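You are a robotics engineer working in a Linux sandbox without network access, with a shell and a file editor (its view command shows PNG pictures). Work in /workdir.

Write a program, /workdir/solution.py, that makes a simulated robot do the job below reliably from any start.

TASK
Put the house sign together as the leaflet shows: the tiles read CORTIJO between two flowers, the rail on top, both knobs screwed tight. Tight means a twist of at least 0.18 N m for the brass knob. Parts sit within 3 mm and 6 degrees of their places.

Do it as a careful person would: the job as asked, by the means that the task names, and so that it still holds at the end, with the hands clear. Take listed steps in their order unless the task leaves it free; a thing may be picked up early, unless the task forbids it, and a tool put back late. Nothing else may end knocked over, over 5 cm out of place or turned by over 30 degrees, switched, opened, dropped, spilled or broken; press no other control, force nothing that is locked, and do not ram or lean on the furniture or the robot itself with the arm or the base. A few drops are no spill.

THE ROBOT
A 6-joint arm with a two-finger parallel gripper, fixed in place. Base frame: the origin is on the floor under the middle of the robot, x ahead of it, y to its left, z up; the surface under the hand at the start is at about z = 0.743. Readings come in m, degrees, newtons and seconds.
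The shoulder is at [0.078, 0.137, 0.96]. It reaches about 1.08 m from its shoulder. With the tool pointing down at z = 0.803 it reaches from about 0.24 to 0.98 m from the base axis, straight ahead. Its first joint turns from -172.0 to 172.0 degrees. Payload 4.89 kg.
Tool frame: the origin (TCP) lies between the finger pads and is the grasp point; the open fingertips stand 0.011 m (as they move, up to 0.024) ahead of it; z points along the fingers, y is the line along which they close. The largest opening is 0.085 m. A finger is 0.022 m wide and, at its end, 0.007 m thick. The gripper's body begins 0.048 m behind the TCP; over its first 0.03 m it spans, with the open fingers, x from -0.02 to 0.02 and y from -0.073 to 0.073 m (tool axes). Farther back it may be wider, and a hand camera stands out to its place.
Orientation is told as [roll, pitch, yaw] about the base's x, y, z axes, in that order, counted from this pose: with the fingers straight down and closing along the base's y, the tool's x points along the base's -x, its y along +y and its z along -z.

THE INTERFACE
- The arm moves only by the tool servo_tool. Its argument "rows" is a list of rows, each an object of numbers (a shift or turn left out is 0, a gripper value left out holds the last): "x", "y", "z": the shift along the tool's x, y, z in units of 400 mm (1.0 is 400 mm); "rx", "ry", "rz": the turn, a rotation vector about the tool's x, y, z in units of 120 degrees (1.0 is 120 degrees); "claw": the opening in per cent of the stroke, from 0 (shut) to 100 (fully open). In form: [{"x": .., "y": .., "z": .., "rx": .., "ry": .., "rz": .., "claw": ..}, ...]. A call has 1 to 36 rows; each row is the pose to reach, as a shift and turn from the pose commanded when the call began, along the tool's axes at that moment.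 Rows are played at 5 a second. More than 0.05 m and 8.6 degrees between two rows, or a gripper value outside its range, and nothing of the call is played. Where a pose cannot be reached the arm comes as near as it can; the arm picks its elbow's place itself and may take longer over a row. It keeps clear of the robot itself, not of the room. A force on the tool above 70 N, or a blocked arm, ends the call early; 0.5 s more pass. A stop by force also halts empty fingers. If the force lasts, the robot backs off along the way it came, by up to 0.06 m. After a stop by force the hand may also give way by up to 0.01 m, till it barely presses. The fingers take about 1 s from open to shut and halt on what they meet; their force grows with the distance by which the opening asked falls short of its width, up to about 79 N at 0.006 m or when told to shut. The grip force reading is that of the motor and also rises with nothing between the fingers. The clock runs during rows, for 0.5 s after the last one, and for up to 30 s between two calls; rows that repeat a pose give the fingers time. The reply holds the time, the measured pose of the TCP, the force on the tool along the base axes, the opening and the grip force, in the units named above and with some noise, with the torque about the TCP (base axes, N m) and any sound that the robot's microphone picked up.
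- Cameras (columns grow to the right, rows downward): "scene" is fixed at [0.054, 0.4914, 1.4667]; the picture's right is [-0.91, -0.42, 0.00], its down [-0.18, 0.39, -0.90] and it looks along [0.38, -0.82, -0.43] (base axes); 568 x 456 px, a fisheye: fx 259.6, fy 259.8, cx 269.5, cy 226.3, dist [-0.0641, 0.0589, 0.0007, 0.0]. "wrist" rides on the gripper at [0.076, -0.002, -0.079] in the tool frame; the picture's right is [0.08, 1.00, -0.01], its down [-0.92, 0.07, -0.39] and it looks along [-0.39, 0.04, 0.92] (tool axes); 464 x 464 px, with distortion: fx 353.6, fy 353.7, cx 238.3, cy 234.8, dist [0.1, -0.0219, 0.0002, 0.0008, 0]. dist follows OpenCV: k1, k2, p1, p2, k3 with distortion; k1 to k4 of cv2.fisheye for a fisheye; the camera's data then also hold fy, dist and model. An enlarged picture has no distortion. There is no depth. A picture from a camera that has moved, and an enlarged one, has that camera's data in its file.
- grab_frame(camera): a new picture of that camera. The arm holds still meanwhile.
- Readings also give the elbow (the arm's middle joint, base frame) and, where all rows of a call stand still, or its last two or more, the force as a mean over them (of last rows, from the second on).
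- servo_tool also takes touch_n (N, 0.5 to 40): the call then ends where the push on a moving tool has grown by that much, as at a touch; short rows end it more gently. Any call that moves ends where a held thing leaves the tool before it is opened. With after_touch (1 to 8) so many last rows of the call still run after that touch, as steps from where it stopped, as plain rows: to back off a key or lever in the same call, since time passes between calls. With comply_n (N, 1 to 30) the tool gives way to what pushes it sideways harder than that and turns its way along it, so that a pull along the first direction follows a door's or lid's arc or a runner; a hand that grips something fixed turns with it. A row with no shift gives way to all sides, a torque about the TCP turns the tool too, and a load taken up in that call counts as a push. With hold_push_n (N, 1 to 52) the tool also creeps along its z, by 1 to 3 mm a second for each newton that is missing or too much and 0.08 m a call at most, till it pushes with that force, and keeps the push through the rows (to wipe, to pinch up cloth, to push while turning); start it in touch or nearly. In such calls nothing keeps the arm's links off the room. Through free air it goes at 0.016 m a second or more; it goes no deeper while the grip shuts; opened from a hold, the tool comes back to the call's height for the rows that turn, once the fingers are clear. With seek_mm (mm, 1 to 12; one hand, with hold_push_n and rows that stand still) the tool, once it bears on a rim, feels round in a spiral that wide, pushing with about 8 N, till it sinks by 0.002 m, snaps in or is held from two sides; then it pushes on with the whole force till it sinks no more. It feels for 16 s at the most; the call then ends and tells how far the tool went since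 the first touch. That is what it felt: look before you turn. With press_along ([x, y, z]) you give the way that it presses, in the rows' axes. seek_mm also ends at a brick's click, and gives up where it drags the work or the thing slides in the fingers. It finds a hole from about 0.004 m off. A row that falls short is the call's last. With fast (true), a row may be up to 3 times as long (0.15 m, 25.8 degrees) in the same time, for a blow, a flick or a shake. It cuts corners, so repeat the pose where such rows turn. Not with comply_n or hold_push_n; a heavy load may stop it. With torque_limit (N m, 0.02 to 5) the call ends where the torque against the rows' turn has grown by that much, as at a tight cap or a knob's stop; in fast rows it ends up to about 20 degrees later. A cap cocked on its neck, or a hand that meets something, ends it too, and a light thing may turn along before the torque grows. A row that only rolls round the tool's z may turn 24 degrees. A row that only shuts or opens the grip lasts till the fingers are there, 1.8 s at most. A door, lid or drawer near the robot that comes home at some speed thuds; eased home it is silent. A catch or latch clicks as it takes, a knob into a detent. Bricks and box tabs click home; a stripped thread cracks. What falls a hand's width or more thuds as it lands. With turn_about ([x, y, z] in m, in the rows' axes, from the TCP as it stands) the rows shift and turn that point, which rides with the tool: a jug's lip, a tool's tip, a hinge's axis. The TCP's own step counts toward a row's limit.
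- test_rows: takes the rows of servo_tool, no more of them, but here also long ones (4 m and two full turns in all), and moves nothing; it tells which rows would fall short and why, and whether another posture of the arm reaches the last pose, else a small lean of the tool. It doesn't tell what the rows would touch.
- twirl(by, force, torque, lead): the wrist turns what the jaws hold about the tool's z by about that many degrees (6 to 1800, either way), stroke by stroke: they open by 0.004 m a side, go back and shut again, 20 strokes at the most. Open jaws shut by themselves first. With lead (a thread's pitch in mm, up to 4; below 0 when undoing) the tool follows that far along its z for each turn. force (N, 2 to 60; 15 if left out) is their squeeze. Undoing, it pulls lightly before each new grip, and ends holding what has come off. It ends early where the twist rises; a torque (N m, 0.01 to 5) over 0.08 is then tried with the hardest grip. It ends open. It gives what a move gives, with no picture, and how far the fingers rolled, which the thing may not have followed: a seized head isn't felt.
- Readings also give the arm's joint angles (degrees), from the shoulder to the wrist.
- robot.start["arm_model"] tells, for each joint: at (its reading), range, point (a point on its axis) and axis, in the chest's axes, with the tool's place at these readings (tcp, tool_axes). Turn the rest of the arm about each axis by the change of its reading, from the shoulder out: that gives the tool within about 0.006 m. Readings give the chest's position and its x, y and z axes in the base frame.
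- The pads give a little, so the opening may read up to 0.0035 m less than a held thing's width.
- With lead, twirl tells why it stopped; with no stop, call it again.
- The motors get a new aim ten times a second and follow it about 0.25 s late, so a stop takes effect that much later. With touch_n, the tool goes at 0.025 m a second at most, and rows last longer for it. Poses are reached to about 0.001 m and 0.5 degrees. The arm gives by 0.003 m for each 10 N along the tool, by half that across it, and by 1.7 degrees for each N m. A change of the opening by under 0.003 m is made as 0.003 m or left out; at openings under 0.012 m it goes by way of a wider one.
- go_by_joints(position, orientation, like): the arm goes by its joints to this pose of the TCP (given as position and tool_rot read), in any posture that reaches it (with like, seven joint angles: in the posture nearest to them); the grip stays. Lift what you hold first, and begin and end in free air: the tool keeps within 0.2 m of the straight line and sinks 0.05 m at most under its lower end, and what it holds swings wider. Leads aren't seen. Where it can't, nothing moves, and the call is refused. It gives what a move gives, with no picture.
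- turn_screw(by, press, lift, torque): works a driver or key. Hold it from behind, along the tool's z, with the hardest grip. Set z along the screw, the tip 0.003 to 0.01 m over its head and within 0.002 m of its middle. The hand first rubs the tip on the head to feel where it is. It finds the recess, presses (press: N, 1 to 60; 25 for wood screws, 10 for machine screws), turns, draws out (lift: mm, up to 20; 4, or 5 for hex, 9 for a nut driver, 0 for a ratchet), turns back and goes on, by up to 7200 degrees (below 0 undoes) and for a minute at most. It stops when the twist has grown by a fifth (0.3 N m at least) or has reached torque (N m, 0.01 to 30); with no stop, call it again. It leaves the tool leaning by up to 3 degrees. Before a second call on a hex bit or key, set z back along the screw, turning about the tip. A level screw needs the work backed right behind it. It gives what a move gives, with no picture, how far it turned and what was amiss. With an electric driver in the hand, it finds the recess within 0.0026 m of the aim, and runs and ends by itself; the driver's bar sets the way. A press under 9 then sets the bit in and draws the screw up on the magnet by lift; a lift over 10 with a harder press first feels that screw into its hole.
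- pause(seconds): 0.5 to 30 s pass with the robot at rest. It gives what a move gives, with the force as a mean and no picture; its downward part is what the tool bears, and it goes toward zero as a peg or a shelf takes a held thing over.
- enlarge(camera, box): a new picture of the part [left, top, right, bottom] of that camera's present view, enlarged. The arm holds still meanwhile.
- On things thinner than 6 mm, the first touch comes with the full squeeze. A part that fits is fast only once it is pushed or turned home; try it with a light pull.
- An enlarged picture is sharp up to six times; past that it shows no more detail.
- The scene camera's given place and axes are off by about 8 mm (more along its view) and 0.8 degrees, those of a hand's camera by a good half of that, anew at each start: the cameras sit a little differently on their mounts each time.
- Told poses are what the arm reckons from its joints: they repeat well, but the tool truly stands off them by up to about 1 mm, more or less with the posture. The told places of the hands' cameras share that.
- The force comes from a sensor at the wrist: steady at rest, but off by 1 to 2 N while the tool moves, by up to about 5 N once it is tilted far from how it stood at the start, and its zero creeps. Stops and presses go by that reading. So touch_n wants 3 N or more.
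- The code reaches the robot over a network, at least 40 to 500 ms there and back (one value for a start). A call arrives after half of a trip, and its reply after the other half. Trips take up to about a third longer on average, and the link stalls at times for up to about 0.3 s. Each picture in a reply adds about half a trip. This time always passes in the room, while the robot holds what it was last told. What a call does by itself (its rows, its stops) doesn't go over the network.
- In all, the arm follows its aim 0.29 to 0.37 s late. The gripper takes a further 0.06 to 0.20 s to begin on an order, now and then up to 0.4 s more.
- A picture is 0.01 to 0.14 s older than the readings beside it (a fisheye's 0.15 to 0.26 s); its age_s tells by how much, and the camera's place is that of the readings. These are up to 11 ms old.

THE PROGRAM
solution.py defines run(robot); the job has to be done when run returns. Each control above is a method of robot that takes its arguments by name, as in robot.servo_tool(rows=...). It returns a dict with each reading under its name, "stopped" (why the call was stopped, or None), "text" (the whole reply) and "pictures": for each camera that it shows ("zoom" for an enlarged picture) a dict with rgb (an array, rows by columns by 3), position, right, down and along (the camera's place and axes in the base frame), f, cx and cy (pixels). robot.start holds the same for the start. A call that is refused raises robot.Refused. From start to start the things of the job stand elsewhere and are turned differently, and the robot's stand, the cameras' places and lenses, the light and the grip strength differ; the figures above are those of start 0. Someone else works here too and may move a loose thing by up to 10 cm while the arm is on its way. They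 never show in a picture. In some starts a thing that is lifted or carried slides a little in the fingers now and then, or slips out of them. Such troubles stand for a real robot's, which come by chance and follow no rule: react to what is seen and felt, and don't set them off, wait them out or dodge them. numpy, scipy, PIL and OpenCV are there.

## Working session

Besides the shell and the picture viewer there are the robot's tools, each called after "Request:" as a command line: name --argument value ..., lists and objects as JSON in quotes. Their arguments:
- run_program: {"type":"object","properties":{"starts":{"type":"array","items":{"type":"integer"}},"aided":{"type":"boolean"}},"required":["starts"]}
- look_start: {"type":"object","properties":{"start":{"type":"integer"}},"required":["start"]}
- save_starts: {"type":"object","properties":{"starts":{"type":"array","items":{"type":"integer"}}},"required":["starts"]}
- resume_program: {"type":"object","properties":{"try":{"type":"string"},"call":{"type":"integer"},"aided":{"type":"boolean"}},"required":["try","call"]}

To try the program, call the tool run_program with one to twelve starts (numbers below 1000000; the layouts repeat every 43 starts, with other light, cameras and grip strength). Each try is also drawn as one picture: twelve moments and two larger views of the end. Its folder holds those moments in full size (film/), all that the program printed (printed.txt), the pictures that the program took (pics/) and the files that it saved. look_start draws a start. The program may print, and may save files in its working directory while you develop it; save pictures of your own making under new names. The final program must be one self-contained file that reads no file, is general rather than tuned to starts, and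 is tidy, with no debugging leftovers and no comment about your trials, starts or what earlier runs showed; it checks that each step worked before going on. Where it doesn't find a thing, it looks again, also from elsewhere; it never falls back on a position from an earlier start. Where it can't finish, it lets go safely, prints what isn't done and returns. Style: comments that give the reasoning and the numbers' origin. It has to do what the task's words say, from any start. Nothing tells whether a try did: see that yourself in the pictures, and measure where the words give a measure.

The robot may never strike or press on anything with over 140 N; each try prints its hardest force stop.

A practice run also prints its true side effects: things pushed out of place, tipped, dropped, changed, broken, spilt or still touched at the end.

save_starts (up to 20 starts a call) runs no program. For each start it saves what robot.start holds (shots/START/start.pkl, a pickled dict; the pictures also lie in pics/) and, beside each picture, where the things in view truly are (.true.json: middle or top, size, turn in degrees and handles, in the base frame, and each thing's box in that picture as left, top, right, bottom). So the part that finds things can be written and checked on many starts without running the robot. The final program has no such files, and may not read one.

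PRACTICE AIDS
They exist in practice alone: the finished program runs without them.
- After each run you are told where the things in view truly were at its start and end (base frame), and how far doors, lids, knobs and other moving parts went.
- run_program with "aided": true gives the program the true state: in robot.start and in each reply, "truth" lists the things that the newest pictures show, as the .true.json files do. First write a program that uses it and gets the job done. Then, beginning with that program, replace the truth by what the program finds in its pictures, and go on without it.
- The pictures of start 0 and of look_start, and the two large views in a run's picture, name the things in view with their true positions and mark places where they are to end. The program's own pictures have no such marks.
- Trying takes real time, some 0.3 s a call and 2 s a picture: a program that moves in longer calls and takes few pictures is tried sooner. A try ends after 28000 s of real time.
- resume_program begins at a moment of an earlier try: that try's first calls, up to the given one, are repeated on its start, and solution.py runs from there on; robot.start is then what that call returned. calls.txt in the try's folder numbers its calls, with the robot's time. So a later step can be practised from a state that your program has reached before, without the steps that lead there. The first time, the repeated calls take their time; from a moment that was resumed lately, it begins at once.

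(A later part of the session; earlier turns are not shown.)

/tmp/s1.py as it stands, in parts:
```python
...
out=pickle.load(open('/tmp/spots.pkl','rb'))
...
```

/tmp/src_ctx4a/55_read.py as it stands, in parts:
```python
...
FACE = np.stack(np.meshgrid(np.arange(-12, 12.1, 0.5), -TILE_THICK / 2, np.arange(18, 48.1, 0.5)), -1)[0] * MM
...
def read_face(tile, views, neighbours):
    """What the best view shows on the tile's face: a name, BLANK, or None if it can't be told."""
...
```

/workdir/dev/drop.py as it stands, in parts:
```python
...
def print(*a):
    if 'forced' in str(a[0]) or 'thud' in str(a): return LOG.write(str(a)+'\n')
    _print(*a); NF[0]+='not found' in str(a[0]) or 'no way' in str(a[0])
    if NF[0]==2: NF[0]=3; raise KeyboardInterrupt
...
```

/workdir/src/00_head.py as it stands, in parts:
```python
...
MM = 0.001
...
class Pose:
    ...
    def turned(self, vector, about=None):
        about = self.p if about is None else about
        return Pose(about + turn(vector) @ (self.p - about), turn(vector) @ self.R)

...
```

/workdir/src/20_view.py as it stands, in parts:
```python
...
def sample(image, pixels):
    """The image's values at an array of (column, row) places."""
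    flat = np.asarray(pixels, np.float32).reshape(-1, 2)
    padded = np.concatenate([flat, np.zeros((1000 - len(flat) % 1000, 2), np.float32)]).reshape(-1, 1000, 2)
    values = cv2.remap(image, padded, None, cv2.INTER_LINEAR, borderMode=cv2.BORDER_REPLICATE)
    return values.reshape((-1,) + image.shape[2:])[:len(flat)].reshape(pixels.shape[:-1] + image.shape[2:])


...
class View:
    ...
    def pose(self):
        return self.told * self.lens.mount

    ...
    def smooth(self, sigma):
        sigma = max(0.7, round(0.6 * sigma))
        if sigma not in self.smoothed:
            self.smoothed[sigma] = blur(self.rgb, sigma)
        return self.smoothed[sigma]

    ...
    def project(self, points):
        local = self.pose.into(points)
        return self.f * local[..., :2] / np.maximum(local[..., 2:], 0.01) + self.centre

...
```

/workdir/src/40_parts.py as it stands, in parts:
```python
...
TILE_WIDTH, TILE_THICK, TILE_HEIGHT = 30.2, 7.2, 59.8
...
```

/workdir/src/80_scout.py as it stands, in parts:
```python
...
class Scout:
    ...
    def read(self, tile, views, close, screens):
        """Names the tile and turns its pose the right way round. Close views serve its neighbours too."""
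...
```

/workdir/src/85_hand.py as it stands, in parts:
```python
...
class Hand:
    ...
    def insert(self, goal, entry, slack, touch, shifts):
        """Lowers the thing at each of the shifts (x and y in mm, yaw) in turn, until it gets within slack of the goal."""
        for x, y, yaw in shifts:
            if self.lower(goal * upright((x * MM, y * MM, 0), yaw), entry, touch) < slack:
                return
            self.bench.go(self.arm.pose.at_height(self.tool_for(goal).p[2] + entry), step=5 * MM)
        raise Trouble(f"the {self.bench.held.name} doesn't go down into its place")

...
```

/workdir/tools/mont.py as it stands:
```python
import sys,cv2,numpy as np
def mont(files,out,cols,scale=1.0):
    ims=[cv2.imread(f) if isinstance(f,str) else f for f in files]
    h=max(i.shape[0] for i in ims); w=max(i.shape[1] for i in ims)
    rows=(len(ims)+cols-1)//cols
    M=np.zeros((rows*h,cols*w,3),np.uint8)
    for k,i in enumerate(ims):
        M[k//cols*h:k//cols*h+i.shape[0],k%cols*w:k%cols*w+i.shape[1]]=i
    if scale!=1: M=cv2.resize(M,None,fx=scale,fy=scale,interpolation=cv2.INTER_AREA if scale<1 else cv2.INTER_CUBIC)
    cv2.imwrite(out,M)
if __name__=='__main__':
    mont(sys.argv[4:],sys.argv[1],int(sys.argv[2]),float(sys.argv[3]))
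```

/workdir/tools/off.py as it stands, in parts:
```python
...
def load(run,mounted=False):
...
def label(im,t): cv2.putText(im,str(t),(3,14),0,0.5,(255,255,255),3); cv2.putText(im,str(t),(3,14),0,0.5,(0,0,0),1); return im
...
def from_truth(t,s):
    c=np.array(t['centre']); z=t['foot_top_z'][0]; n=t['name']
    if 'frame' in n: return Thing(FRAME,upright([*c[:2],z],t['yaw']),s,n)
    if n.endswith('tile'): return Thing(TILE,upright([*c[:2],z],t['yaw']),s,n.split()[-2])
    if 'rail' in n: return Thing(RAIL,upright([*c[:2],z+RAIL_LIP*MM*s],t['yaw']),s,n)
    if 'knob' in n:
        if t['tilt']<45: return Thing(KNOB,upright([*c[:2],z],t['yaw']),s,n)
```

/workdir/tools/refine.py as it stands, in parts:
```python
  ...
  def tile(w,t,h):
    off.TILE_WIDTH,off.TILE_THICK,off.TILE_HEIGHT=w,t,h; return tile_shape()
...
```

```bash
cd /workdir && cat dev/hooks.py | head -150; cat tools/st.py; cat tools/ed.py; cat tools/see.py
```

```text
# ---- development hooks
import pickle, time, traceback
SHOTS=[]; TAG=['']; JOB=[]; FITS=[]; CALLS=[0]
np.set_printoptions(suppress=True,precision=4,linewidth=200)
_look=Lens.look
def look(self,*a,**k):
    rob=self.arm.robot; box={}
    class P:
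        def enlarge(s,**kk): box['r']=rob.enlarge(**kk); return box['r']
    self.arm.robot=P()
    try: v=_look(self,*a,**k)
    finally: self.arm.robot=rob
    st=[f.name for f in traceback.extract_stack()[:-1]]
    SHOTS.append(dict(pic=box['r']['pictures']['zoom'],truth=box['r'].get('truth'),tool=(v.tool.p,v.tool.R),opening=self.arm.opening,mount=(self.mount.p,self.mount.R),tag=[n for n in st if n not in ('inspect','<listcomp>','glance','w')][-1],stack=st[-5:]))
    v.index=len(SHOTS)-1
    return v
Lens.look=look
_fit=fit
def fit(thing,views,*a,**k):
    p0=thing.pose; _fit(thing,views,*a,**k)
    st=[f.name for f in traceback.extract_stack()[:-1] if f.name not in ('<genexpr>','best_of','<listcomp>')]
    FITS.append(dict(by=st[-1],shape=[n for n,v in globals().items() if v is thing.shape][:1],views=[getattr(v,'index',-1) for v in views],p0=(p0.p,p0.R),p=(thing.pose.p,thing.pose.R),scale=thing.scale,match=thing.match,name=thing.name))
    return thing
def save(**extra): pickle.dump(dict(shots=SHOTS,fits=FITS,**extra),open('shots.pkl','wb'))
def T(r,name): return [t for t in r['truth'] if name in t['name']]
def show(a,tag=''):
    r=a.reply
    print(tag,r['clock'],r['position'],r['tool_rot'],'F',r.get('mean force',r['contact_force']),'T',r['torque'],'w',r['gripper_width'],r['grip_force'],extras(r) or '')
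def extras(r): return {k:v for k,v in r.items() if k not in ('mean force','clock','position','tool_rot','contact_force','torque','gripper_width','grip_force','stopped','text','joint angles','elbow','chest position','chest axes','truth','pictures','arm_model','stops so far','hardest press of base, trunk or arm so far') and not k.startswith('joints allow')}
def wrapm(cls,name,before=None,after=None):
    f=getattr(cls,name)
    def w(self,*a,**k):
        if before: before(self,*a,**k)
        r=f(self,*a,**k)
        if after: after(self,r,*a,**k)
        return r
    setattr(cls,name,w)
T0=time.time()
def _note(self,r,reply):
    CALLS[0]+=1
    e={k:v for k,v in extras(reply).items() if 'changed by as much' not in str(v) and 'torque grew' not in str(v)}
    if e: print('   !',CALLS[0]+len(SHOTS),reply['clock'],reply['position'],reply['gripper_width'],str(e)[:170])
wrapm(Arm,'note',after=_note)
wrapm(Job,'__init__',after=lambda s,r,*a:JOB.append(s))
def tp(t): return dict(shape=[n for n,v in globals().items() if v is t.shape][0],p=t.pose.p.round(5).tolist(),r=turn_of(t.pose.R).round(3).tolist(),s=round(float(t.scale),5),name=t.name)
STATES=[]
def state(j):
    b=j.bench
    return dict(call=CALLS[0]+len(SHOTS),table=float(b.table),mount=(b.lens.mount.p.tolist(),turn_of(b.lens.mount.R).tolist()),bearing=j.scout.bearing and float(j.scout.bearing),frame=b.frame and tp(b.frame),loose=[tp(t) for t in b.loose],holders=[tp(t) for t in b.clutter],fitted={k:tp(t) for k,t in b.fitted.items()},top=b.top.outline.tolist(),room=b.room.outline.tolist())
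def _att(s,name,step):
    STATES.append(dict(state(s),step=name)); print('==',name,'call',CALLS[0]+len(SHOTS),'pic',len(SHOTS),'t',s.arm.reply['clock'],'real %.0f'%(time.time()-T0))
wrapm(Job,'attempt',before=_att)
def near_truth(t):
    for s in SHOTS[::-1]:
        c=[u for u in s['truth'] or [] if norm(np.array(u['centre'][:2])-t.middle[:2])<0.015 and 'holder' not in u['name']]
        if c: return '| true %s %s yaw %s tilt %s z %s'%(c[0]['name'],((t.middle-c[0]['centre'])[:2]*1000).round(1),c[0]['yaw'],c[0]['tilt'],c[0]['foot_top_z'][0])
    return ''
def desc(t): return '%s %s yaw %.1f up %.2f m %.2f %s'%(t.name,t.pose.p,t.pose.yaw if t.stands else heading(t.pose.R[:,2]),t.pose.R[2,2],t.match,near_truth(t))
wrapm(Scout,'enter',before=lambda s,t:print('  enter',len(SHOTS),desc(t)))
wrapm(Scout,'find_frame',after=lambda s,r,*a:print('  frame',s.bench.frame and (desc(s.bench.frame),round(float(s.bench.frame.scale),4)),'table %.4f'%s.bench.table))
wrapm(Scout,'spot_frame',after=lambda s,r:print('  bearing %.1f'%r))
def lastfit():
    f=FITS[-1]; return '%s %s m %.2f'%((Pose(*f['p0']).into(f['p'][0])*1000).round(1),turn_of(f['p0'][1].T@f['p'][1]).round(2),f['match'])
wrapm(Scout,'measure',after=lambda s,r,*a,**k:print('  measure',r.name,lastfit()))
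def _g(s,thing,point,yaw,width,gap,depth,lift,tilt=0,lean=0,cost=0.0): s.d='x%d g%.0f z%.0f w%.0f t%d l%d'%(point[0],gap,point[2]-depth,width,tilt,lean)
wrapm(Grasp,'__init__',before=_g)
wrapm(Hand,'pick',after=lambda s,r,t,g:print('  picked',t.name,g.d,'look',lastfit(),'w %.1f'%((s.arm.opening-g.width)*1000)))
def true_hold(b):
    t=b.in_hand()[0]; c=[u for u in SHOTS[-1]['truth'] or [] if norm(np.array(u['centre'])-t.middle)<0.03]
    if not c: return ''
    d=(c[0]['centre']-t.middle)@t.pose.R*1000-[0,0,{KNOB:4.5,RAIL:-3.75}.get(t.shape,0)]
    return 'TRUE %s tilt %s'%(d.round(1),c[0]['tilt'])+(' SLIP' if norm(d)>2.8 or 1<c[0]['tilt']<88 else '')
import builtins, io
LOG=open('log.txt','w')
def print(*a):
    b=io.StringIO(); builtins.print(*a,file=b); s=b.getvalue(); LOG.write(s); LOG.flush()
    if s[:2] not in ('  ','==') or 'SLIP' in s or 'sound' in s or 'thud' in s: builtins.print(s.strip()[:110])
_run=run
def run(robot):
    try: _run(robot)
    finally:
        try:
            JOB[0].bench.lens.look()
        finally: save(states=STATES)
        print('real %.0f'%(time.time()-T0),'pics',len(SHOTS),'calls',CALLS[0])
import sys; sys.path.insert(0,'/workdir/tools')
from plantest import *
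import off
def mk(d): return Thing(getattr(off,d['shape']),Pose(d['p'],turn(d['r'])),d['s'],d['name'])
def bench(run,step=-1):
    a,L,V=load('runs/'+run,True); S=L.D['states']; st=S[step] if isinstance(step,int) else [s for s in S if step in s['step']][0]
    B=Bench(a,L); B.table=st['table']; B.frame=st['frame'] and mk(st['frame']); B.loose=[mk(d) for d in st['loose']]; B.clutter=[mk(d) for d in st['holders']]
    B.fitted={k:mk(d) for k,d in st['fitted'].items()}; B.top.outline=np.array(st['top']); B.room.outline=np.array(st['room'])
    return a,L,V,B
import glob
def sub(old,new,count=1):
    hits=[p for p in sorted(glob.glob('/workdir/src/*.py')+['/workdir/dev/hooks.py']) if old in open(p).read()]
    assert len(hits)==1 or (hits and count==0),(hits,old[:80])
    for p in hits:
        s=open(p).read(); assert count==0 or s.count(old)==count,(s.count(old),old[:80])
        open(p,'w').write(s.replace(old,new))
def span(a,b,new):
    hits=[p for p in sorted(glob.glob('/workdir/src/*.py')) if a in open(p).read()]
    assert len(hits)==1,(hits,a); s=open(hits[0]).read(); i=s.index(a); j=s.index(b,i+1) if b else len(s)
    open(hits[0],'w').write(s[:i]+new+s[j:])
"""see.py run idx... : montage of pictures with the best fit that used each; 'ls' lists the pictures"""
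import sys; sys.path.insert(0,'/workdir/tools')
from off import *
def thing(f,k='p'): return Thing(globals()[f['shape'][0]],Pose(*f[k]),f['scale'],f['name'])
def pic(L,V,i,size=360,g=0.8):
    F=[f for f in L.D['fits'] if i in f['views'] and f['shape'] and len(f['views'])<=3]
    f=max(F,key=lambda f:f['match']) if F else None
    im=draw(V[i],[thing(f)] if f else [],gamma=g)
    return label(cv2.resize(im,(size,size),interpolation=cv2.INTER_AREA),'%d %s %s'%(i,V[i].tag,'%.2f'%f['match'] if f else ''))
if __name__=='__main__':
    ims=[]
    for w in sys.argv[1:]:
        if 'start' in w: a,L,V=load('runs/'+w,True)
        elif w=='ls':
            import itertools
            print(' '.join('%s:%d-%d'%(k,g[0].index,g[-1].index) for k,g in ((k,list(g)) for k,g in itertools.groupby(V,key=lambda v:v.tag)))[:1800])
        else: ims.append(pic(L,V,int(w)))
    if ims: mont(ims,'/tmp/a.png',min(5,len(ims)))
```

```bash
cd /workdir && cat src/10_arm.py src/20_view.py
```

```text
# ---------------------------------------------------------------- the arm

STROKE = 85 * MM
ROWS_PER_CALL = 36
ROW_SHIFT, ROW_TURN = 0.4, 120.0  # the units of servo_tool
FREE_STEP, FREE_TURN = 0.045, 7.5  # per row, just inside the limits of 0.05 m and 8.6 degrees


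def tip_reach(opening):
    """How far the fingertips stand ahead of the TCP: on an arc from 24 mm shut to 11 mm open."""
    return (24.3 - 13.3 * (opening / STROKE) ** 2.4) * MM


class Arm:
    """Moves in the base frame. Every move is reckoned from the measured pose, so errors don't add up."""

    def __init__(self, robot):
        self.robot = robot
        self.note(robot.start)
        model = robot.start["arm_model"]
        point, axis = np.array(model["point"]), np.array(model["axis"])
        self.base = np.array(robot.start["chest position"]) + point[0]
        self.side = (point[5] - point[0]) @ axis[1]  # the wrist's offset from the arm's plane
        self.stretch = sum(norm(np.cross(point[b] - point[a], axis[1])) for a, b in ((1, 3), (3, 4)))
        self.knuckle = abs((point[6] - point[5]) @ axis[5])
        self.hand = (np.array(model["tcp"]) - point[5]) @ axis[6]
        self.roll_limit = model["range"][6][1]

    def note(self, reply):
        self.reply = reply
        axes = Rotation.from_euler("xyz", reply["tool_rot"], degrees=True).as_matrix() @ DOWN
        self.pose = Pose(reply["position"], axes)
        self.opening = reply["gripper_width"]
        self.force = np.array(reply.get("mean force", reply["contact_force"]))
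        self.torque = np.array(reply["torque"])
        self.roll = reply["joint angles"][6]
        return reply

    def radius(self, p):
        return norm((p - self.base)[..., :2])

    def bearing(self, p):
        return heading(p - self.base)

    def around(self, radius, bearing, z):
        return np.append((self.base + radius * towards(bearing))[:2], z)

    def wrist(self, pose):
        return pose.out(-self.hand * Z)

    def posture(self, pose):
        """For a tool pose: where the forearm ends, and the angles of the first and last joint."""
        wrist = self.wrist(pose)
        first = self.bearing(wrist) - np.degrees(np.arcsin(min(1.0, self.side / self.radius(wrist))))
        across = towards(first + 90)
        link = unit(np.cross(pose.R[:, 2], across))
        last = heading([-link @ pose.R[:, 0], link @ pose.R[:, 1]])
        return wrist - self.knuckle * link - self.side * across, first, last

    def overreach(self, pose):
        """Above 0 if the pose is too far away; 6 mm are kept in hand for corrections."""
        return norm(self.posture(pose)[0] - self.base) - self.stretch + 6 * MM

    def reaches(self, *poses):
        for pose in poses:
            wrist = self.wrist(pose)
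            nearest = 0.45 if self.bearing(wrist) > 50 else 0.33  # on the left the elbow meets the camera's mast
            if self.radius(wrist) < nearest or self.overreach(pose) > 0 or abs(self.posture(pose)[2]) > self.roll_limit - 5:
                return False
        return True

    def drawn_in(self, pose, radius=2.0):
        """The pose, brought towards the base until it is within reach and the wrist within the radius."""
        inward = -towards(self.bearing(self.wrist(pose)))
        pose = pose.shifted(max(0, self.radius(self.wrist(pose)) - radius) * inward)
        return pose.shifted(1.15 * max(0, self.overreach(pose)) * inward)  # the arm slopes by up to 30 degrees

    def between(self, a, b, step, degrees):
        """Poses from a to b. Seen from above the wrist goes straight, and the hand spins
        the way round that its last joint allows, so that what it holds stays level."""
        leans, yaws = [], []
        for pose in (a, b):
            _, first, last = self.posture(pose)
            lean = swing(-Z, pose.R[:, 2])
            yaw = heading(-turn(-lean) @ pose.R[:, 0])
            leans.append(turn(-yaw * Z) @ lean)
            yaws.append(first - last + wrap(yaw - first + last))
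        way = max(norm(b.p - a.p), norm(self.wrist(b) - self.wrist(a)))
        count = int(np.ceil(max(way / step, np.hypot(yaws[1] - yaws[0], norm(leans[1] - leans[0])) / degrees, 1)))
        while True:
            path = []
            for t in np.arange(1, count + 1) / count:
                yaw, lean, wrist, z = [(1 - t) * u + t * v for u, v in
                                       (yaws, leans, map(self.wrist, (a, b)), (a.p[2], b.p[2]))]
                axes = turn(yaw * Z) @ turn(lean) @ DOWN
                path.append(Pose(wrist + self.hand * axes[:, 2], axes).at_height(z))
            if all(p.angle_to(q) < FREE_TURN + 0.2 and norm(q.p - p.p) < FREE_STEP + MM
                   for p, q in zip([a] + path, path)):
                return path
            count += 1

    def play(self, path, opening=None, **options):
        """Sends poses as rows. Tells whether all of them ran."""
        while path:
            rows = []
            for pose in path[:ROWS_PER_CALL]:
                # The arm follows in steps of 1 mm and 0.5 degrees along the base axes. Asking
                # for whole steps leaves half a step of error at the most.
                shift = np.rint((pose.p - self.pose.p) / MM) * MM
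                twist = np.rint(turn_of(pose.R @ self.pose.R.T) / 0.5) * 0.5
                values = [*(shift @ self.pose.R / ROW_SHIFT), *(twist @ self.pose.R / ROW_TURN)]
                rows.append(dict(zip(("x", "y", "z", "rx", "ry", "rz"), map(float, values))))
            if opening is not None:
                rows[0]["claw"] = float(100 * opening / STROKE)
            reply = self.note(self.robot.servo_tool(rows=rows, **options))
            if reply["stopped"] or "out of reach" in reply["text"]:
                return False
            path = path[ROWS_PER_CALL:]
            if path:
                path = self.between(self.pose, path[0], FREE_STEP + 0.003, FREE_TURN) + path[1:]
        return True

    def move(self, *stations, step=FREE_STEP, degrees=FREE_TURN, opening=None, rest=0, **options):
        """Straight lines through the stations. It dwells at the corners, which the lag would cut."""
        path, last = [], self.pose
        for station in stations:
            path += path[-1:] + self.between(last, station, step, degrees)
            last = station
        return self.play(path + path[-1:] * rest, opening, **options)

    def spin(self, by, rate=23.0, lead=0.0, **options):
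        """Rolls the hand round its own axis, rate degrees a row, advancing by lead for each turn.
        Tells whether it got all the way."""
        count = int(np.clip(np.ceil(abs(by) / rate), 1, ROWS_PER_CALL))
        rows = [{"rz": float(angle / ROW_TURN), "z": float(lead * angle / 360 / ROW_SHIFT)}
                for angle in by * np.arange(1, count + 1) / count]
        return not self.note(self.robot.servo_tool(rows=rows, **options))["stopped"]

    def grip(self, opening):
        self.play([self.pose], opening)
        return self.opening

    def feel(self):
        """The steady force on the tool."""
        self.note(self.robot.pause(seconds=0.5))
        return self.force


# ---------------------------------------------------------------- pictures

def blur(image, sigma):
    return cv2.GaussianBlur(image, (0, 0), sigma)


def sample(image, pixels):
    """The image's values at an array of (column, row) places."""
    flat = np.asarray(pixels, np.float32).reshape(-1, 2)
    padded = np.concatenate([flat, np.zeros((1000 - len(flat) % 1000, 2), np.float32)]).reshape(-1, 1000, 2)
    values = cv2.remap(image, padded, None, cv2.INTER_LINEAR, borderMode=cv2.BORDER_REPLICATE)
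    return values.reshape((-1,) + image.shape[2:])[:len(flat)].reshape(pixels.shape[:-1] + image.shape[2:])


def behind(eye, points, boxes):
    """Which points are hidden from the eye by boxes, each a pair of its low and high corner."""
    way = points - eye
    way = np.where(abs(way) < 1e-9, 1e-9, way)
    hidden = np.zeros(points.shape[:-1], bool)
    for low, high in boxes:
        a, b = (low - eye) / way, (high - eye) / way
        enter, leave = np.minimum(a, b).max(-1), np.maximum(a, b).min(-1)
        hidden |= (enter < leave) & (enter < 1) & (leave > 0)
    return hidden


def box(x, y, z):
    """A box from three ranges in mm; a single number means plus and minus that much."""
    return np.array([sorted(span) if np.ndim(span) else (-span, span) for span in (x, y, z)], float).T * MM


def corners(solid):
    return np.array(list(product(*solid.T)))


def finger_boxes(opening):
    """In tool axes: each pad, its back, which thickens in steps, and the links, which spread
    out towards the gripper's body. The steps were felt out on an edge."""
    half, tip = opening / 2 / MM, tip_reach(opening) / MM
    steps = [(11.5, 0, 7.5, -0.5, 38), (11.5, 4, 12, 5, 10), (12, 4, 14.5, 9, 40), (20, 3, 34, 36, 62)]
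    return [box(width, (side * (half + inner), side * (half + outer)), (tip - back, tip - front))
            for width, inner, outer, front, back in steps for side in (-1, 1)]


class Grid:
    """A level raster: columns run along x, rows along y."""

    def __init__(self, centre, half, cell):
        self.cell, self.count = cell, int(2 * half / cell) + 1
        self.origin = np.asarray(centre[:2], float) - cell * (self.count // 2)

    def place(self, column, row, z):
        column, row, z = np.broadcast_arrays(column, row, z)
        return np.stack([self.origin[0] + column * self.cell, self.origin[1] + row * self.cell, z], -1)

    def places(self, z):
        return self.place(*np.meshgrid(np.arange(self.count), np.arange(self.count)), z)

    def cells(self, points):
        return (np.asarray(points)[..., :2] - self.origin) / self.cell


class View:
    """An undistorted picture of the wrist camera. lens.mount corrects the camera's told pose."""

    def __init__(self, picture, lens, tool, opening):
        self.picture, self.lens, self.tool, self.opening = picture, lens, tool, opening
        self.rgb, self.smoothed = picture["rgb"].astype(np.float32), {}
        self.size = self.rgb.shape[1::-1]
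        self.f, self.centre = picture["f"], np.array([picture["cx"], picture["cy"]])
        self.told = told_pose(picture)
        self.clear = np.ones(self.rgb.shape[:2], np.uint8)  # 0 where the fingers are in the way
        for solid in finger_boxes(opening):
            self.cover(tool.out(corners(solid + np.array([[-lens.doubt], [lens.doubt]]))))

    @property
    def pose(self):
        return self.told * self.lens.mount

    def repainted(self, rgb):
        """The same view with other pixels, and with the fingers not masked."""
        view = View({**self.picture, "rgb": rgb}, self.lens, self.tool, self.opening)
        view.clear[:] = 1
        return view

    def smooth(self, sigma):
        sigma = max(0.7, round(0.6 * sigma))
        if sigma not in self.smoothed:
            self.smoothed[sigma] = blur(self.rgb, sigma)
        return self.smoothed[sigma]

    def cover(self, points):
        outline = cv2.convexHull(np.clip(self.project(points), -2e4, 2e4).astype(np.int32))
        cv2.fillConvexPoly(self.clear, outline, 0)

    def project(self, points):
        local = self.pose.into(points)
        return self.f * local[..., :2] / np.maximum(local[..., 2:], 0.01) + self.centre

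    def rays(self, pixels):
        flat = (np.asarray(pixels, float) - self.centre) / self.f
        return np.concatenate([flat, np.ones_like(flat[..., :1])], -1) @ self.pose.R.T

    def on_level(self, pixels, z):
        rays, eye = self.rays(pixels), self.pose.p
        return eye + rays * (z - eye[2]) / rays[..., 2:]

    def shows(self, pixels, margin=3):
        inside = ((pixels > margin) & (pixels < np.array(self.size) - 1 - margin)).all(-1)
        return inside & (sample(self.clear, pixels) > 0)

    def flatten(self, image, grid, z):
        """The image as it would lie on the grid at height z, and where it is valid."""
        pose = self.pose
        lens = np.array([[self.f, 0, self.centre[0]], [0, self.f, self.centre[1]], [0, 0, 1]])
        warp = lens @ pose.R.T @ np.column_stack([grid.cell * X, grid.cell * Y, grid.place(0, 0, z) - pose.p])
        shape = (grid.count, grid.count)
        flat = cv2.warpPerspective(image, warp, shape, flags=cv2.INTER_LINEAR | cv2.WARP_INVERSE_MAP,
                                   borderMode=cv2.BORDER_REPLICATE)
        clear = cv2.erode(self.clear, np.ones((5, 5)), borderValue=0)
        valid = cv2.warpPerspective(clear, warp, shape, flags=cv2.INTER_NEAREST | cv2.WARP_INVERSE_MAP)
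        index = np.arange(grid.count)
        return flat, (valid > 0) & (warp[2, 0] * index + warp[2, 1] * index[:, None] + warp[2, 2] > 0)


def told_pose(picture):
    axes = np.column_stack([picture["right"], picture["down"], picture["along"]])
    return Pose(picture["position"], Rotation.from_matrix(axes).as_matrix())


class Lens:
    """The wrist camera."""

    def __init__(self, arm):
        self.arm = arm
        picture = arm.robot.grab_frame(camera="wrist")["pictures"]["wrist"]
        self.f, self.centre = picture["f"], np.array([picture["cx"], picture["cy"]])
        self.size = np.array(picture["rgb"].shape[1::-1])
        self.bracket = arm.pose.inverse() * told_pose(picture)
        self.mount = Pose()
        self.doubt = 7 * MM  # how far off the fingers may appear; the told place is about 5 mm out

    def at(self, tool):
        return tool * self.bracket * self.mount

    def pixels(self, tool, points):
        local = self.at(tool).into(points)
        return self.f * local[..., :2] / np.maximum(local[..., 2:], 0.01) + self.centre

    def look(self, points=None, margin=8 * MM):
        """A picture enlarged to the points with a margin round them, or the whole view."""
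        low, high = np.zeros(2), self.size
        if points is not None:
            points = np.reshape(points, (-1, 3))
            pixels = np.clip(self.pixels(self.arm.pose, points), 0, self.size)
            distance = norm(points.mean(0) - self.at(self.arm.pose).p)
            half = np.ptp(pixels, axis=0).max() / 2 + self.f * margin / distance
            half = np.clip(half, self.size.min() / 12, self.size.min() / 2)  # sharp up to six times
            middle = np.clip((pixels.min(0) + pixels.max(0)) / 2, half, self.size - half)
            low, high = middle - half, middle + half
        reply = self.arm.robot.enlarge(camera="wrist", box=[int(round(v)) for v in (*low, *high)])
        return View(reply["pictures"]["zoom"], self, self.arm.pose, self.arm.opening)

    def aimed(self, point, axes, distance, row=-0.15):
        """The tool pose with these axes that has the point a little above the picture's middle."""
        return Pose(point - axes @ self.at(Pose()).out(distance * unit(np.array([0, row, 1.0]))), axes)
```

```bash
cd /workdir && cat tools/off.py | head -60; grep -n "enter\|Trouble\|picked O" runs/028_start8612/log.txt | cut -c1-170 | tail -30
```

```text
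"""offline harness: loads src/*.py into this namespace and rebuilds Views from shots.pkl"""
import glob,pickle,sys,os,json,time
sys.path.insert(0,'/workdir/tools')
from mont import mont
for _f in sorted(glob.glob('/workdir/src/*.py')): exec(compile(open(_f).read(),_f,'exec'))
np.set_printoptions(suppress=True,precision=2,linewidth=170)
class FakeRobot:
    def __init__(s,n): s.start=pickle.load(open(f'/workdir/shots/{n}/start.pkl','rb'))
    def grab_frame(s,camera): return s.start
def load(run,mounted=False):
    n=int(run.rstrip('/').split('start')[1].split('_')[0])
    a=Arm(FakeRobot(n if os.path.exists(f'/workdir/shots/{n}') else 0)); L=Lens(a)
    D=pickle.load(open(run+'/shots.pkl','rb')); V=[]
    if mounted: L.mount=Pose(*D['shots'][-1]['mount']); L.doubt=1*MM
    for i,s in enumerate(D['shots']):
        v=View(s['pic'],L,Pose(*s['tool']),s['opening']); v.tag=s['tag']; v.truth=s['truth']; v.stack=s['stack']; v.index=i; v.opening=s['opening']; V.append(v)
    L.bracket=V[0].tool.inverse()*V[0].told; L.D=D
    return a,L,V
def truths(V):
    d={}
    for v in V:
        for t in v.truth or []: d[t['name']+str(np.round(t['centre'],2))]=t
    return list(d.values())
def bgr(v,gamma=1,mask=False):
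    im=(255*(np.clip(v.rgb if hasattr(v,'rgb') else v,0,255)[...,::-1]/255.)**gamma).astype(np.uint8).copy()
    if mask: cv2.drawContours(im,cv2.findContours(v.clear,cv2.RETR_LIST,cv2.CHAIN_APPROX_NONE)[0],-1,(255,255,0),1)
    return im
def gray(a,lo,hi): return np.clip((a-lo)/(hi-lo)*255,0,255).astype(np.uint8)[...,None].repeat(3,2)
def label(im,t): cv2.putText(im,str(t),(3,14),0,0.5,(255,255,255),3); cv2.putText(im,str(t),(3,14),0,0.5,(0,0,0),1); return im
def draw(v,things,k=1,gamma=1,crop=None,col=(0,255,0)):
    im=cv2.resize(bgr(v,gamma),None,fx=k,fy=k,interpolation=cv2.INTER_CUBIC)
    for t in things:
        P,_=t.shape.edges(t.into(v.pose.p))
        for u in v.project(t.out(P)):
            if abs(u).max()<1e4: cv2.circle(im,tuple(np.rint(((u+.5)*k-.5)*8).astype(int)),9,col,-1,cv2.LINE_AA,3)
    return im
def load8(n):
    a,L,V=load(f'runs/008_start{n}'); p,R,z=pickle.load(open('tools/M008.pkl','rb'))[n]; L.mount=Pose(p,R); return a,L,V,z
def from_truth(t,s):
    c=np.array(t['centre']); z=t['foot_top_z'][0]; n=t['name']
    if 'frame' in n: return Thing(FRAME,upright([*c[:2],z],t['yaw']),s,n)
    if n.endswith('tile'): return Thing(TILE,upright([*c[:2],z],t['yaw']),s,n.split()[-2])
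    if 'rail' in n: return Thing(RAIL,upright([*c[:2],z+RAIL_LIP*MM*s],t['yaw']),s,n)
    if 'knob' in n:
        if t['tilt']<45: return Thing(KNOB,upright([*c[:2],z],t['yaw']),s,n)
15:  enter 42 T [0.6289 0.1777 0.7444] yaw 71.4 up 1.00 m 0.92 | true letter t tile [-0.1 -0.3] yaw 71.0 tilt 0 z 0.745
16:  enter 42 I [0.6034 0.0992 0.7443] yaw 73.8 up 1.00 m 0.90 | true letter i tile [0.4 0.2] yaw 74.0 tilt 0 z 0.745
17:  enter 42 R [0.5509 0.6548 0.7439] yaw 71.4 up 1.00 m 0.92 | true letter r tile [-0.1 -0.2] yaw 71.0 tilt 0 z 0.745
18:  enter 42 J [0.6161 0.1384 0.7444] yaw -107.7 up 1.00 m 0.90 | true letter j tile [0.1 0.4] yaw -108.0 tilt 0 z 0.745
34:  picked O x0 g7 z38 w7 t0 l0 look [0.2 0.3 0. ] [0.   0.   0.52] m 0.96 w -0.1
39:Trouble with tile 3 (O): the O isn't seen in its place.
41:Trouble with tile 3 (O): the frame isn't where it was.
44:  enter 69 O [0.5957 0.237  0.7419] yaw 81.9 up 0.00 m 0.82 | true letter o tile [-0.1  0.3] yaw 172.0 tilt 90 z 0.739
45:  picked O x0 g7 z38 w7 t0 l0 look [-0.4  0.1  0. ] [ 0.    0.   -0.34] m 0.93 w -0.1
52:Trouble with tile 4 (R): the R isn't where it was.
54:  enter 87 R [0.5508 0.6548 0.7444] yaw 71.0 up 1.00 m 0.94 | true letter r tile [-0.2 -0.2] yaw 71.0 tilt 0 z 0.745
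77:('Trouble with tile 7 (J): forced.',)
79:  enter 118 J [0.6518 0.1357 0.7419] yaw -37.9 up -0.00 m 0.80 | true letter j tile [ 0.1 -0.5] yaw -128.0 tilt 90 z 0.739
83:  enter 124 J [0.4465 0.4401 0.7384] yaw -150.0 up 1.00 m 0.80 | true letter j tile [0.5 0.1] yaw -150.0 tilt 0 z 0.739
90:  picked O x0 g9 z24 w30 t30 l0 look [ 0.  -0.  -0.4] [-0.   -0.19  0.  ] m 0.95 w 0.6
93:  enter 134 O [0.5516 0.2298 0.7384] yaw -30.1 up 1.00 m 0.88 | true letter o tile [ 0.6 -0.2] yaw 150.0 tilt 180 z 0.739
94:  picked O x0 g7 z38 w7 t0 l0 look [-0.3 -0.2  0. ] [ 0.    0.   -0.24] m 0.95 w -0.1
110:('Trouble with the rail: forced.',)
112:  enter 162 rail [0.5512 0.2836 0.7438] yaw 98.3 up -1.00 m 0.85 | true top rail [ 0.2 -0.4] yaw 0.0 tilt 180 z 0.739
118:  enter 172 rail [0.4486 0.2035 0.7438] yaw 105.0 up -1.00 m 0.83 | true top rail [0.6 1.5] yaw 15.0 tilt 180 z 0.863
122:  enter 178 rail [0.3125 0.2254 0.7438] yaw 15.3 up -1.00 m 0.84 | true top rail [-6.5 -2.6] yaw 105.0 tilt 118 z 0.889
123:Trouble with the rail: the fingers shut to 2.6 mm at the rail.
125:  enter 185 rail [0.306  0.2235 0.7438] yaw 15.5 up -1.00 m 0.87 | true top rail [-13.   -4.5] yaw 105.0 tilt 118 z 0.889
131:  enter 195 rail [0.2594 0.3414 0.7438] yaw -30.0 up -1.00 m 0.86 | true top rail [0.4 0.4] yaw -120.0 tilt 180 z 0.739
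132:Trouble with the rail: the fingers shut to 1.9 mm at the rail.
134:  enter 216 rail [0.8452 1.0074 0.7618] yaw -72.7 up 0.92 m 0.77 
135:  enter 218 knob [0.7793 0.0598 0.7384] yaw 0.0 up 1.00 m 0.80 | true brass knob [ 0.3 -0.2] yaw -64.0 tilt 0 z 0.739
136:  enter 220 knob [0.8356 0.1942 0.7506] yaw -110.6 up -0.00 m 0.89 | true brass knob [1.5 4.2] yaw 52.0 tilt 90 z 0.739
139:Trouble with the rail: there is no way to take the rail to its place.
143:Trouble with the rail: there is no way to take the rail to its place.
```

```bash
cd /workdir && cat src/30_fit.py
```

```text
# ---------------------------------------------------------------- fitting shapes to edges

def strokes(lines, spacing):
    """Points along straight lines, clear of their ends, and the lines' directions there."""
    points, tangents = [], []
    for a, b in lines:
        count = max(2, int(norm(b - a) / spacing))
        points.append(a + np.outer((np.arange(count) + 0.75) / (count + 0.5), b - a))
        tangents.append(np.tile(unit(b - a), (count, 1)))
    return np.concatenate(points), np.concatenate(tangents)


def box_lines(solid, foot=True):
    ends = corners(solid)
    return [(ends[i], ends[i | bit]) for i in range(8) for bit in (1, 2, 4)
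            if not i & bit and (foot or (i | bit) & 1)]


def ring(centre, radius, count):
    angle = np.arange(count) * 2 * np.pi / count
    spokes = np.column_stack([np.cos(angle), np.sin(angle), np.zeros(count)])
    return centre + radius * spokes, np.cross(Z, spokes)


def joined(*parts):
    return tuple(np.concatenate(column) for column in zip(*parts))


class Shape:
    """Boxes that fill and hide space, and edges that show, at nominal size."""

    enough = 0.68  # in its true place a shape matches over 0.8 of its edges, elsewhere seldom 0.65

    def __init__(self, boxes, edges):
        self.boxes = np.array(boxes)
        self.points, self.tangents = edges

    def edges(self, eye):
        core = self.boxes + np.array([[0.3 * MM], [-0.3 * MM]])
        shown = ~behind(eye, self.points, core)
        return self.points[shown], self.tangents[shown]


class Thing:
    def __init__(self, shape, pose, scale, name=None):
        self.shape, self.pose, self.scale, self.name = shape, pose, scale, name
        self.match = 0.0  # the share of its edges that the last fit found
        self.evidence = 0.0  # how many more points on them that is than chance would give

    def moved(self, pose):
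        return Thing(self.shape, pose, self.scale, self.name)

    def out(self, points):
        return self.pose.out(self.scale * np.asarray(points))

    def into(self, points):
        return self.pose.into(points) / self.scale

    @property
    def middle(self):
        return self.out(self.shape.boxes[0].mean(0))

    @property
    def stands(self):
        return self.pose.R[2, 2] > np.cos(np.radians(4))

    def resting(self, axes, spot):
        """The pose with these axes that has its middle over the spot, and its lowest corner at that height."""
        turned = self.moved(Pose(R=axes))
        return Pose(spot - np.append(turned.middle[:2], turned.corners()[:, 2].min()), axes)

    def seen(self, allowance=0.0):
        """Whether the last fit found it. Where it was expected, a little less evidence will do."""
        return self.match > self.shape.enough - allowance

    def corners(self):
        return self.out(np.concatenate([corners(solid) for solid in self.shape.boxes]))

    def hides(self, eye, points):
        return behind(self.into(eye), self.into(points), self.shape.boxes + np.array([[-0.5 * MM], [0.5 * MM]]))

    def distance(self, points):
        local = self.into(points)[..., None, :]
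        outside = np.maximum(self.shape.boxes[:, 0] - local, local - self.shape.boxes[:, 1])
        return self.scale * (norm(np.maximum(outside, 0)) + np.minimum(outside.max(-1), 0)).min(-1)


class Probes:
    """Short scans across each edge of a thing that the views should show. Each gives, over
    the offset from the expected place, how strong an edge the picture has there (0 to 1)."""
    STEPS = np.linspace(-1, 1, 41)

    def __init__(self, thing, views, reach, others=()):
        parts = [self.scan(thing, view, reach, others) for view in views]
        parts = [part for part in parts if part]
        self.count = sum(len(part[0]) for part in parts)
        if parts:
            self.points, self.normals, self.reach, self.pixel, self.strength = joined(*parts)

    def scan(self, thing, view, reach, others):
        eye = view.pose.p
        points, tangents = thing.shape.edges(thing.into(eye))
        points, tangents = thing.out(points), tangents @ thing.pose.R.T
        normals = np.cross(unit(points - eye), tangents)
        keep = (norm(normals) > 0.15) & view.shows(view.project(points), 5)
        for other in others:
            keep[keep] = ~other.hides(eye, points[keep])
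        if not keep.any():
            return None
        points, tangents, normals = points[keep], tangents[keep], unit(normals[keep])
        pixel = norm(points - eye) / view.f
        reach = np.maximum(reach, 3 * pixel)
        across = points[:, None] + (reach[:, None] * self.STEPS)[..., None] * normals[:, None]
        colours = sum(sample(view.smooth(np.median(reach / pixel) / 20),
                             view.project(across + (along * pixel[:, None] * tangents)[:, None]))
                      for along in (-2, -0.7, 0.7, 2)) / 4
        # The change of colour over about a pixel, against the brightness there; 4 % counts as half an edge.
        change = norm(np.gradient(colours, axis=1)) * np.maximum(20 * pixel / reach, 1)[:, None]
        change = ndimage.gaussian_filter1d(change, 1.0, axis=1, mode="nearest")
        change /= norm(colours).mean(1, keepdims=True) + 40
        return points, normals, reach, pixel, change / (change + 0.04)

    def at(self, offsets):
        index = np.clip(np.rint(20 + 20 * offsets / self.reach).astype(int), 0, 40)
        return self.strength[np.arange(self.count), index]

    def peaks(self, expected, spread):
        """For each scan the best edge near the expected offset: its offset and strength."""
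        s = self.strength
        left, middle, right = s[:, :-2], s[:, 1:-1], s[:, 2:]
        fine = np.clip((right - left) / np.maximum(2 * (2 * middle - left - right), 1e-9), -0.5, 0.5)
        offsets = (self.STEPS[1:-1] + fine / 20) * self.reach[:, None]
        height = middle * ((middle >= left) & (middle > right))
        best = np.argmax(height / (1 + ((offsets - expected[:, None]) / spread[:, None]) ** 2), axis=1)
        rows = np.arange(self.count)
        return offsets[rows, best], height[rows, best]

    def tolerance(self):
        return np.hypot(0.4 * MM, 0.7 * self.pixel)  # bevels and the arm's error, and the picture's blur

    def match(self):
        if self.count < 6:
            return 0.0
        offsets, height = self.peaks(np.zeros(self.count), self.tolerance())
        return np.mean(np.minimum(height / 0.4, 1) * np.exp(-0.5 * (offsets / self.tolerance()) ** 2))


# How freely a fit may change a thing: shifts along (mm) and turns about (degrees) the given axes, scale.
ON_TABLE = (10, 10, 0, 0, 0, 10, 0)
AT_ANY_HEIGHT = (10, 10, 3, 0, 0, 10, 0)
ANYHOW = (8, 8, 8, 15, 15, 10, 0)


def fit(thing, views, reaches, freedom=ON_TABLE, others=(), axes=np.eye(3)):
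    """Moves the thing so that its edges meet those in the views, looking less far (mm) in each round."""
    units = np.array([MM] * 3 + [np.radians(1)] * 3 + [1])
    free = np.flatnonzero(freedom)
    slack = (np.array(freedom) * units)[free]
    others = [other for other in others if other is not thing]
    total = np.zeros(len(free))
    for reach in reaches:
        probes = Probes(thing, views, reach * MM, others)
        if probes.count < 6:
            break
        levers = probes.points - thing.pose.p
        effect = np.column_stack([probes.normals @ axes, np.cross(levers, probes.normals) @ axes,
                                  (levers * probes.normals).sum(1)])[:, free]
        # Begin at the best of many moves within reach, lest the nearest wrong edge capture the fit.
        span = np.minimum(slack, 0.8 * reach * MM / (abs(effect).max(0) + 1e-9))
        trials = np.random.default_rng(0).uniform(-1, 1, (600, len(free))) * span
        trials *= np.linspace(0, 1, len(trials))[:, None] ** 0.3
        move = trials[np.argmax(probes.at(trials @ effect.T) @ (1 / probes.tolerance()))]
        for widen in (0.25, 0.15, 0.1, 0.05):
            spread = probes.tolerance() + widen * reach * MM
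            offsets, height = probes.peaks(effect @ move, 1.5 * spread)
            weight = height ** 2 / (spread ** 2 + (offsets - effect @ move) ** 2)
            move = np.linalg.solve((effect.T * weight) @ effect + np.diag(slack ** -2.0),
                                   (effect.T * weight) @ offsets - total / slack ** 2)
        total += move
        change = np.zeros(7)
        change[free] = move
        thing.pose = thing.pose.turned(axes @ np.degrees(change[3:6])).shifted(axes @ change[:3])
        thing.scale *= 1 + change[6]
    probes = Probes(thing, views, 1.5 * MM, others)
    thing.match = probes.match()
    thing.evidence = probes.count * max(0.0, thing.match - 0.75 * thing.shape.enough)
    return thing
```

```bash
cd /workdir && cat > /tmp/t.py <<'EOF'
import sys; sys.path.insert(0,'tools')
from off import *
def dots(tile, view, height):
    x, z = np.meshgrid(np.arange(-10, 11, 5), height + np.linspace(-2.5, 2.5, 11))
    red = np.log(sample(view.smooth(1), view.project(tile.out(np.dstack([x, 0*x - TILE_THICK/2, z]) * MM)))[..., 0] + 20)
    return (red[:, 1::2].min(1) - red[:, ::2].max(1)).max()
import glob
top=[];bot=[]
for run in ['028_start8612']+[r.split('/')[1] for r in sorted(glob.glob('runs/027_*'))[:6]]:
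    a,L,V=load('runs/'+run,True); s=L.D['states'][1]['frame']['s']
    for v in V:
        if v.tag not in('read','see_tile','examine'): continue
        for t in v.truth or []:
            if t['name'] in('letter o tile','letter i tile') and t['tilt'] in (0,180):
                th=from_truth(t,s)
                if t['tilt']==180: th.pose=th.pose.turned(180*Z)
                px=v.project(th.out(FACE)); area=abs(np.linalg.det([px[-1,0]-px[0,0],px[0,-1]-px[0,0]]))
                r=read_face(th,[v],[])
                if r in('O','I'):
                    d=(dots(th,v,56.1),dots(th,v,3.7))
                    if t['tilt']==180: print(run,v.index,v.tag,r,'area %.0f'%area,np.round(d,2))
                    else: top.append(d[0]); bot.append(d[1])
print(len(top),np.percentile(top,[0,2,10,25,50,100]).round(2),np.percentile(bot,[0,50,90,98,100]).round(2))
EOF
python /tmp/t.py
```

```text
028_start8612 132 examine O area 6389 [-0.02  0.41]
028_start8612 137 see_tile O area 13248 [-0.01  0.02]
028_start8612 141 see_tile O area 13681 [0.   0.02]
105 [-0.05 -0.02 -0.01 -0.    0.01  1.66] [-0.24 -0.01  0.01  0.02  0.03]
```

```bash
cd /workdir && cat > /tmp/t2.py <<'EOF'
exec(open('/tmp/t.py').read().split('import glob')[0])
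import glob
ims=[]
for run in ['028_start8612']+[r.split('/')[1] for r in sorted(glob.glob('runs/027_*'))[:3]]:
    a,L,V=load('runs/'+run,True); s=L.D['states'][1]['frame']['s']; n=0
    for v in V:
        if v.tag not in('read','see_tile','examine'): continue
        for t in v.truth or []:
            if t['name'] in('letter o tile','letter i tile') and t['tilt'] in (0,180):
                th=from_truth(t,s)
                if t['tilt']==180: th.pose=th.pose.turned(180*Z)
                r=read_face(th,[v],[])
                if r in('O','I'):
                    n+=1
                    if n%4 and t['tilt']==0: continue
                    x,z=np.meshgrid(np.arange(-18,18,.25),np.arange(64,-4,-.25))
                    im=bgr(sample(v.rgb,v.project(th.out(np.dstack([x,0*x-3.6,z])*MM))))
                    ims.append(label(im,'%d %.2f'%(v.index,dots(th,v,56.1))))
mont(ims[:20],'/tmp/a.png',10)
EOF
python /tmp/t2.py
```

```text
(no output)
```

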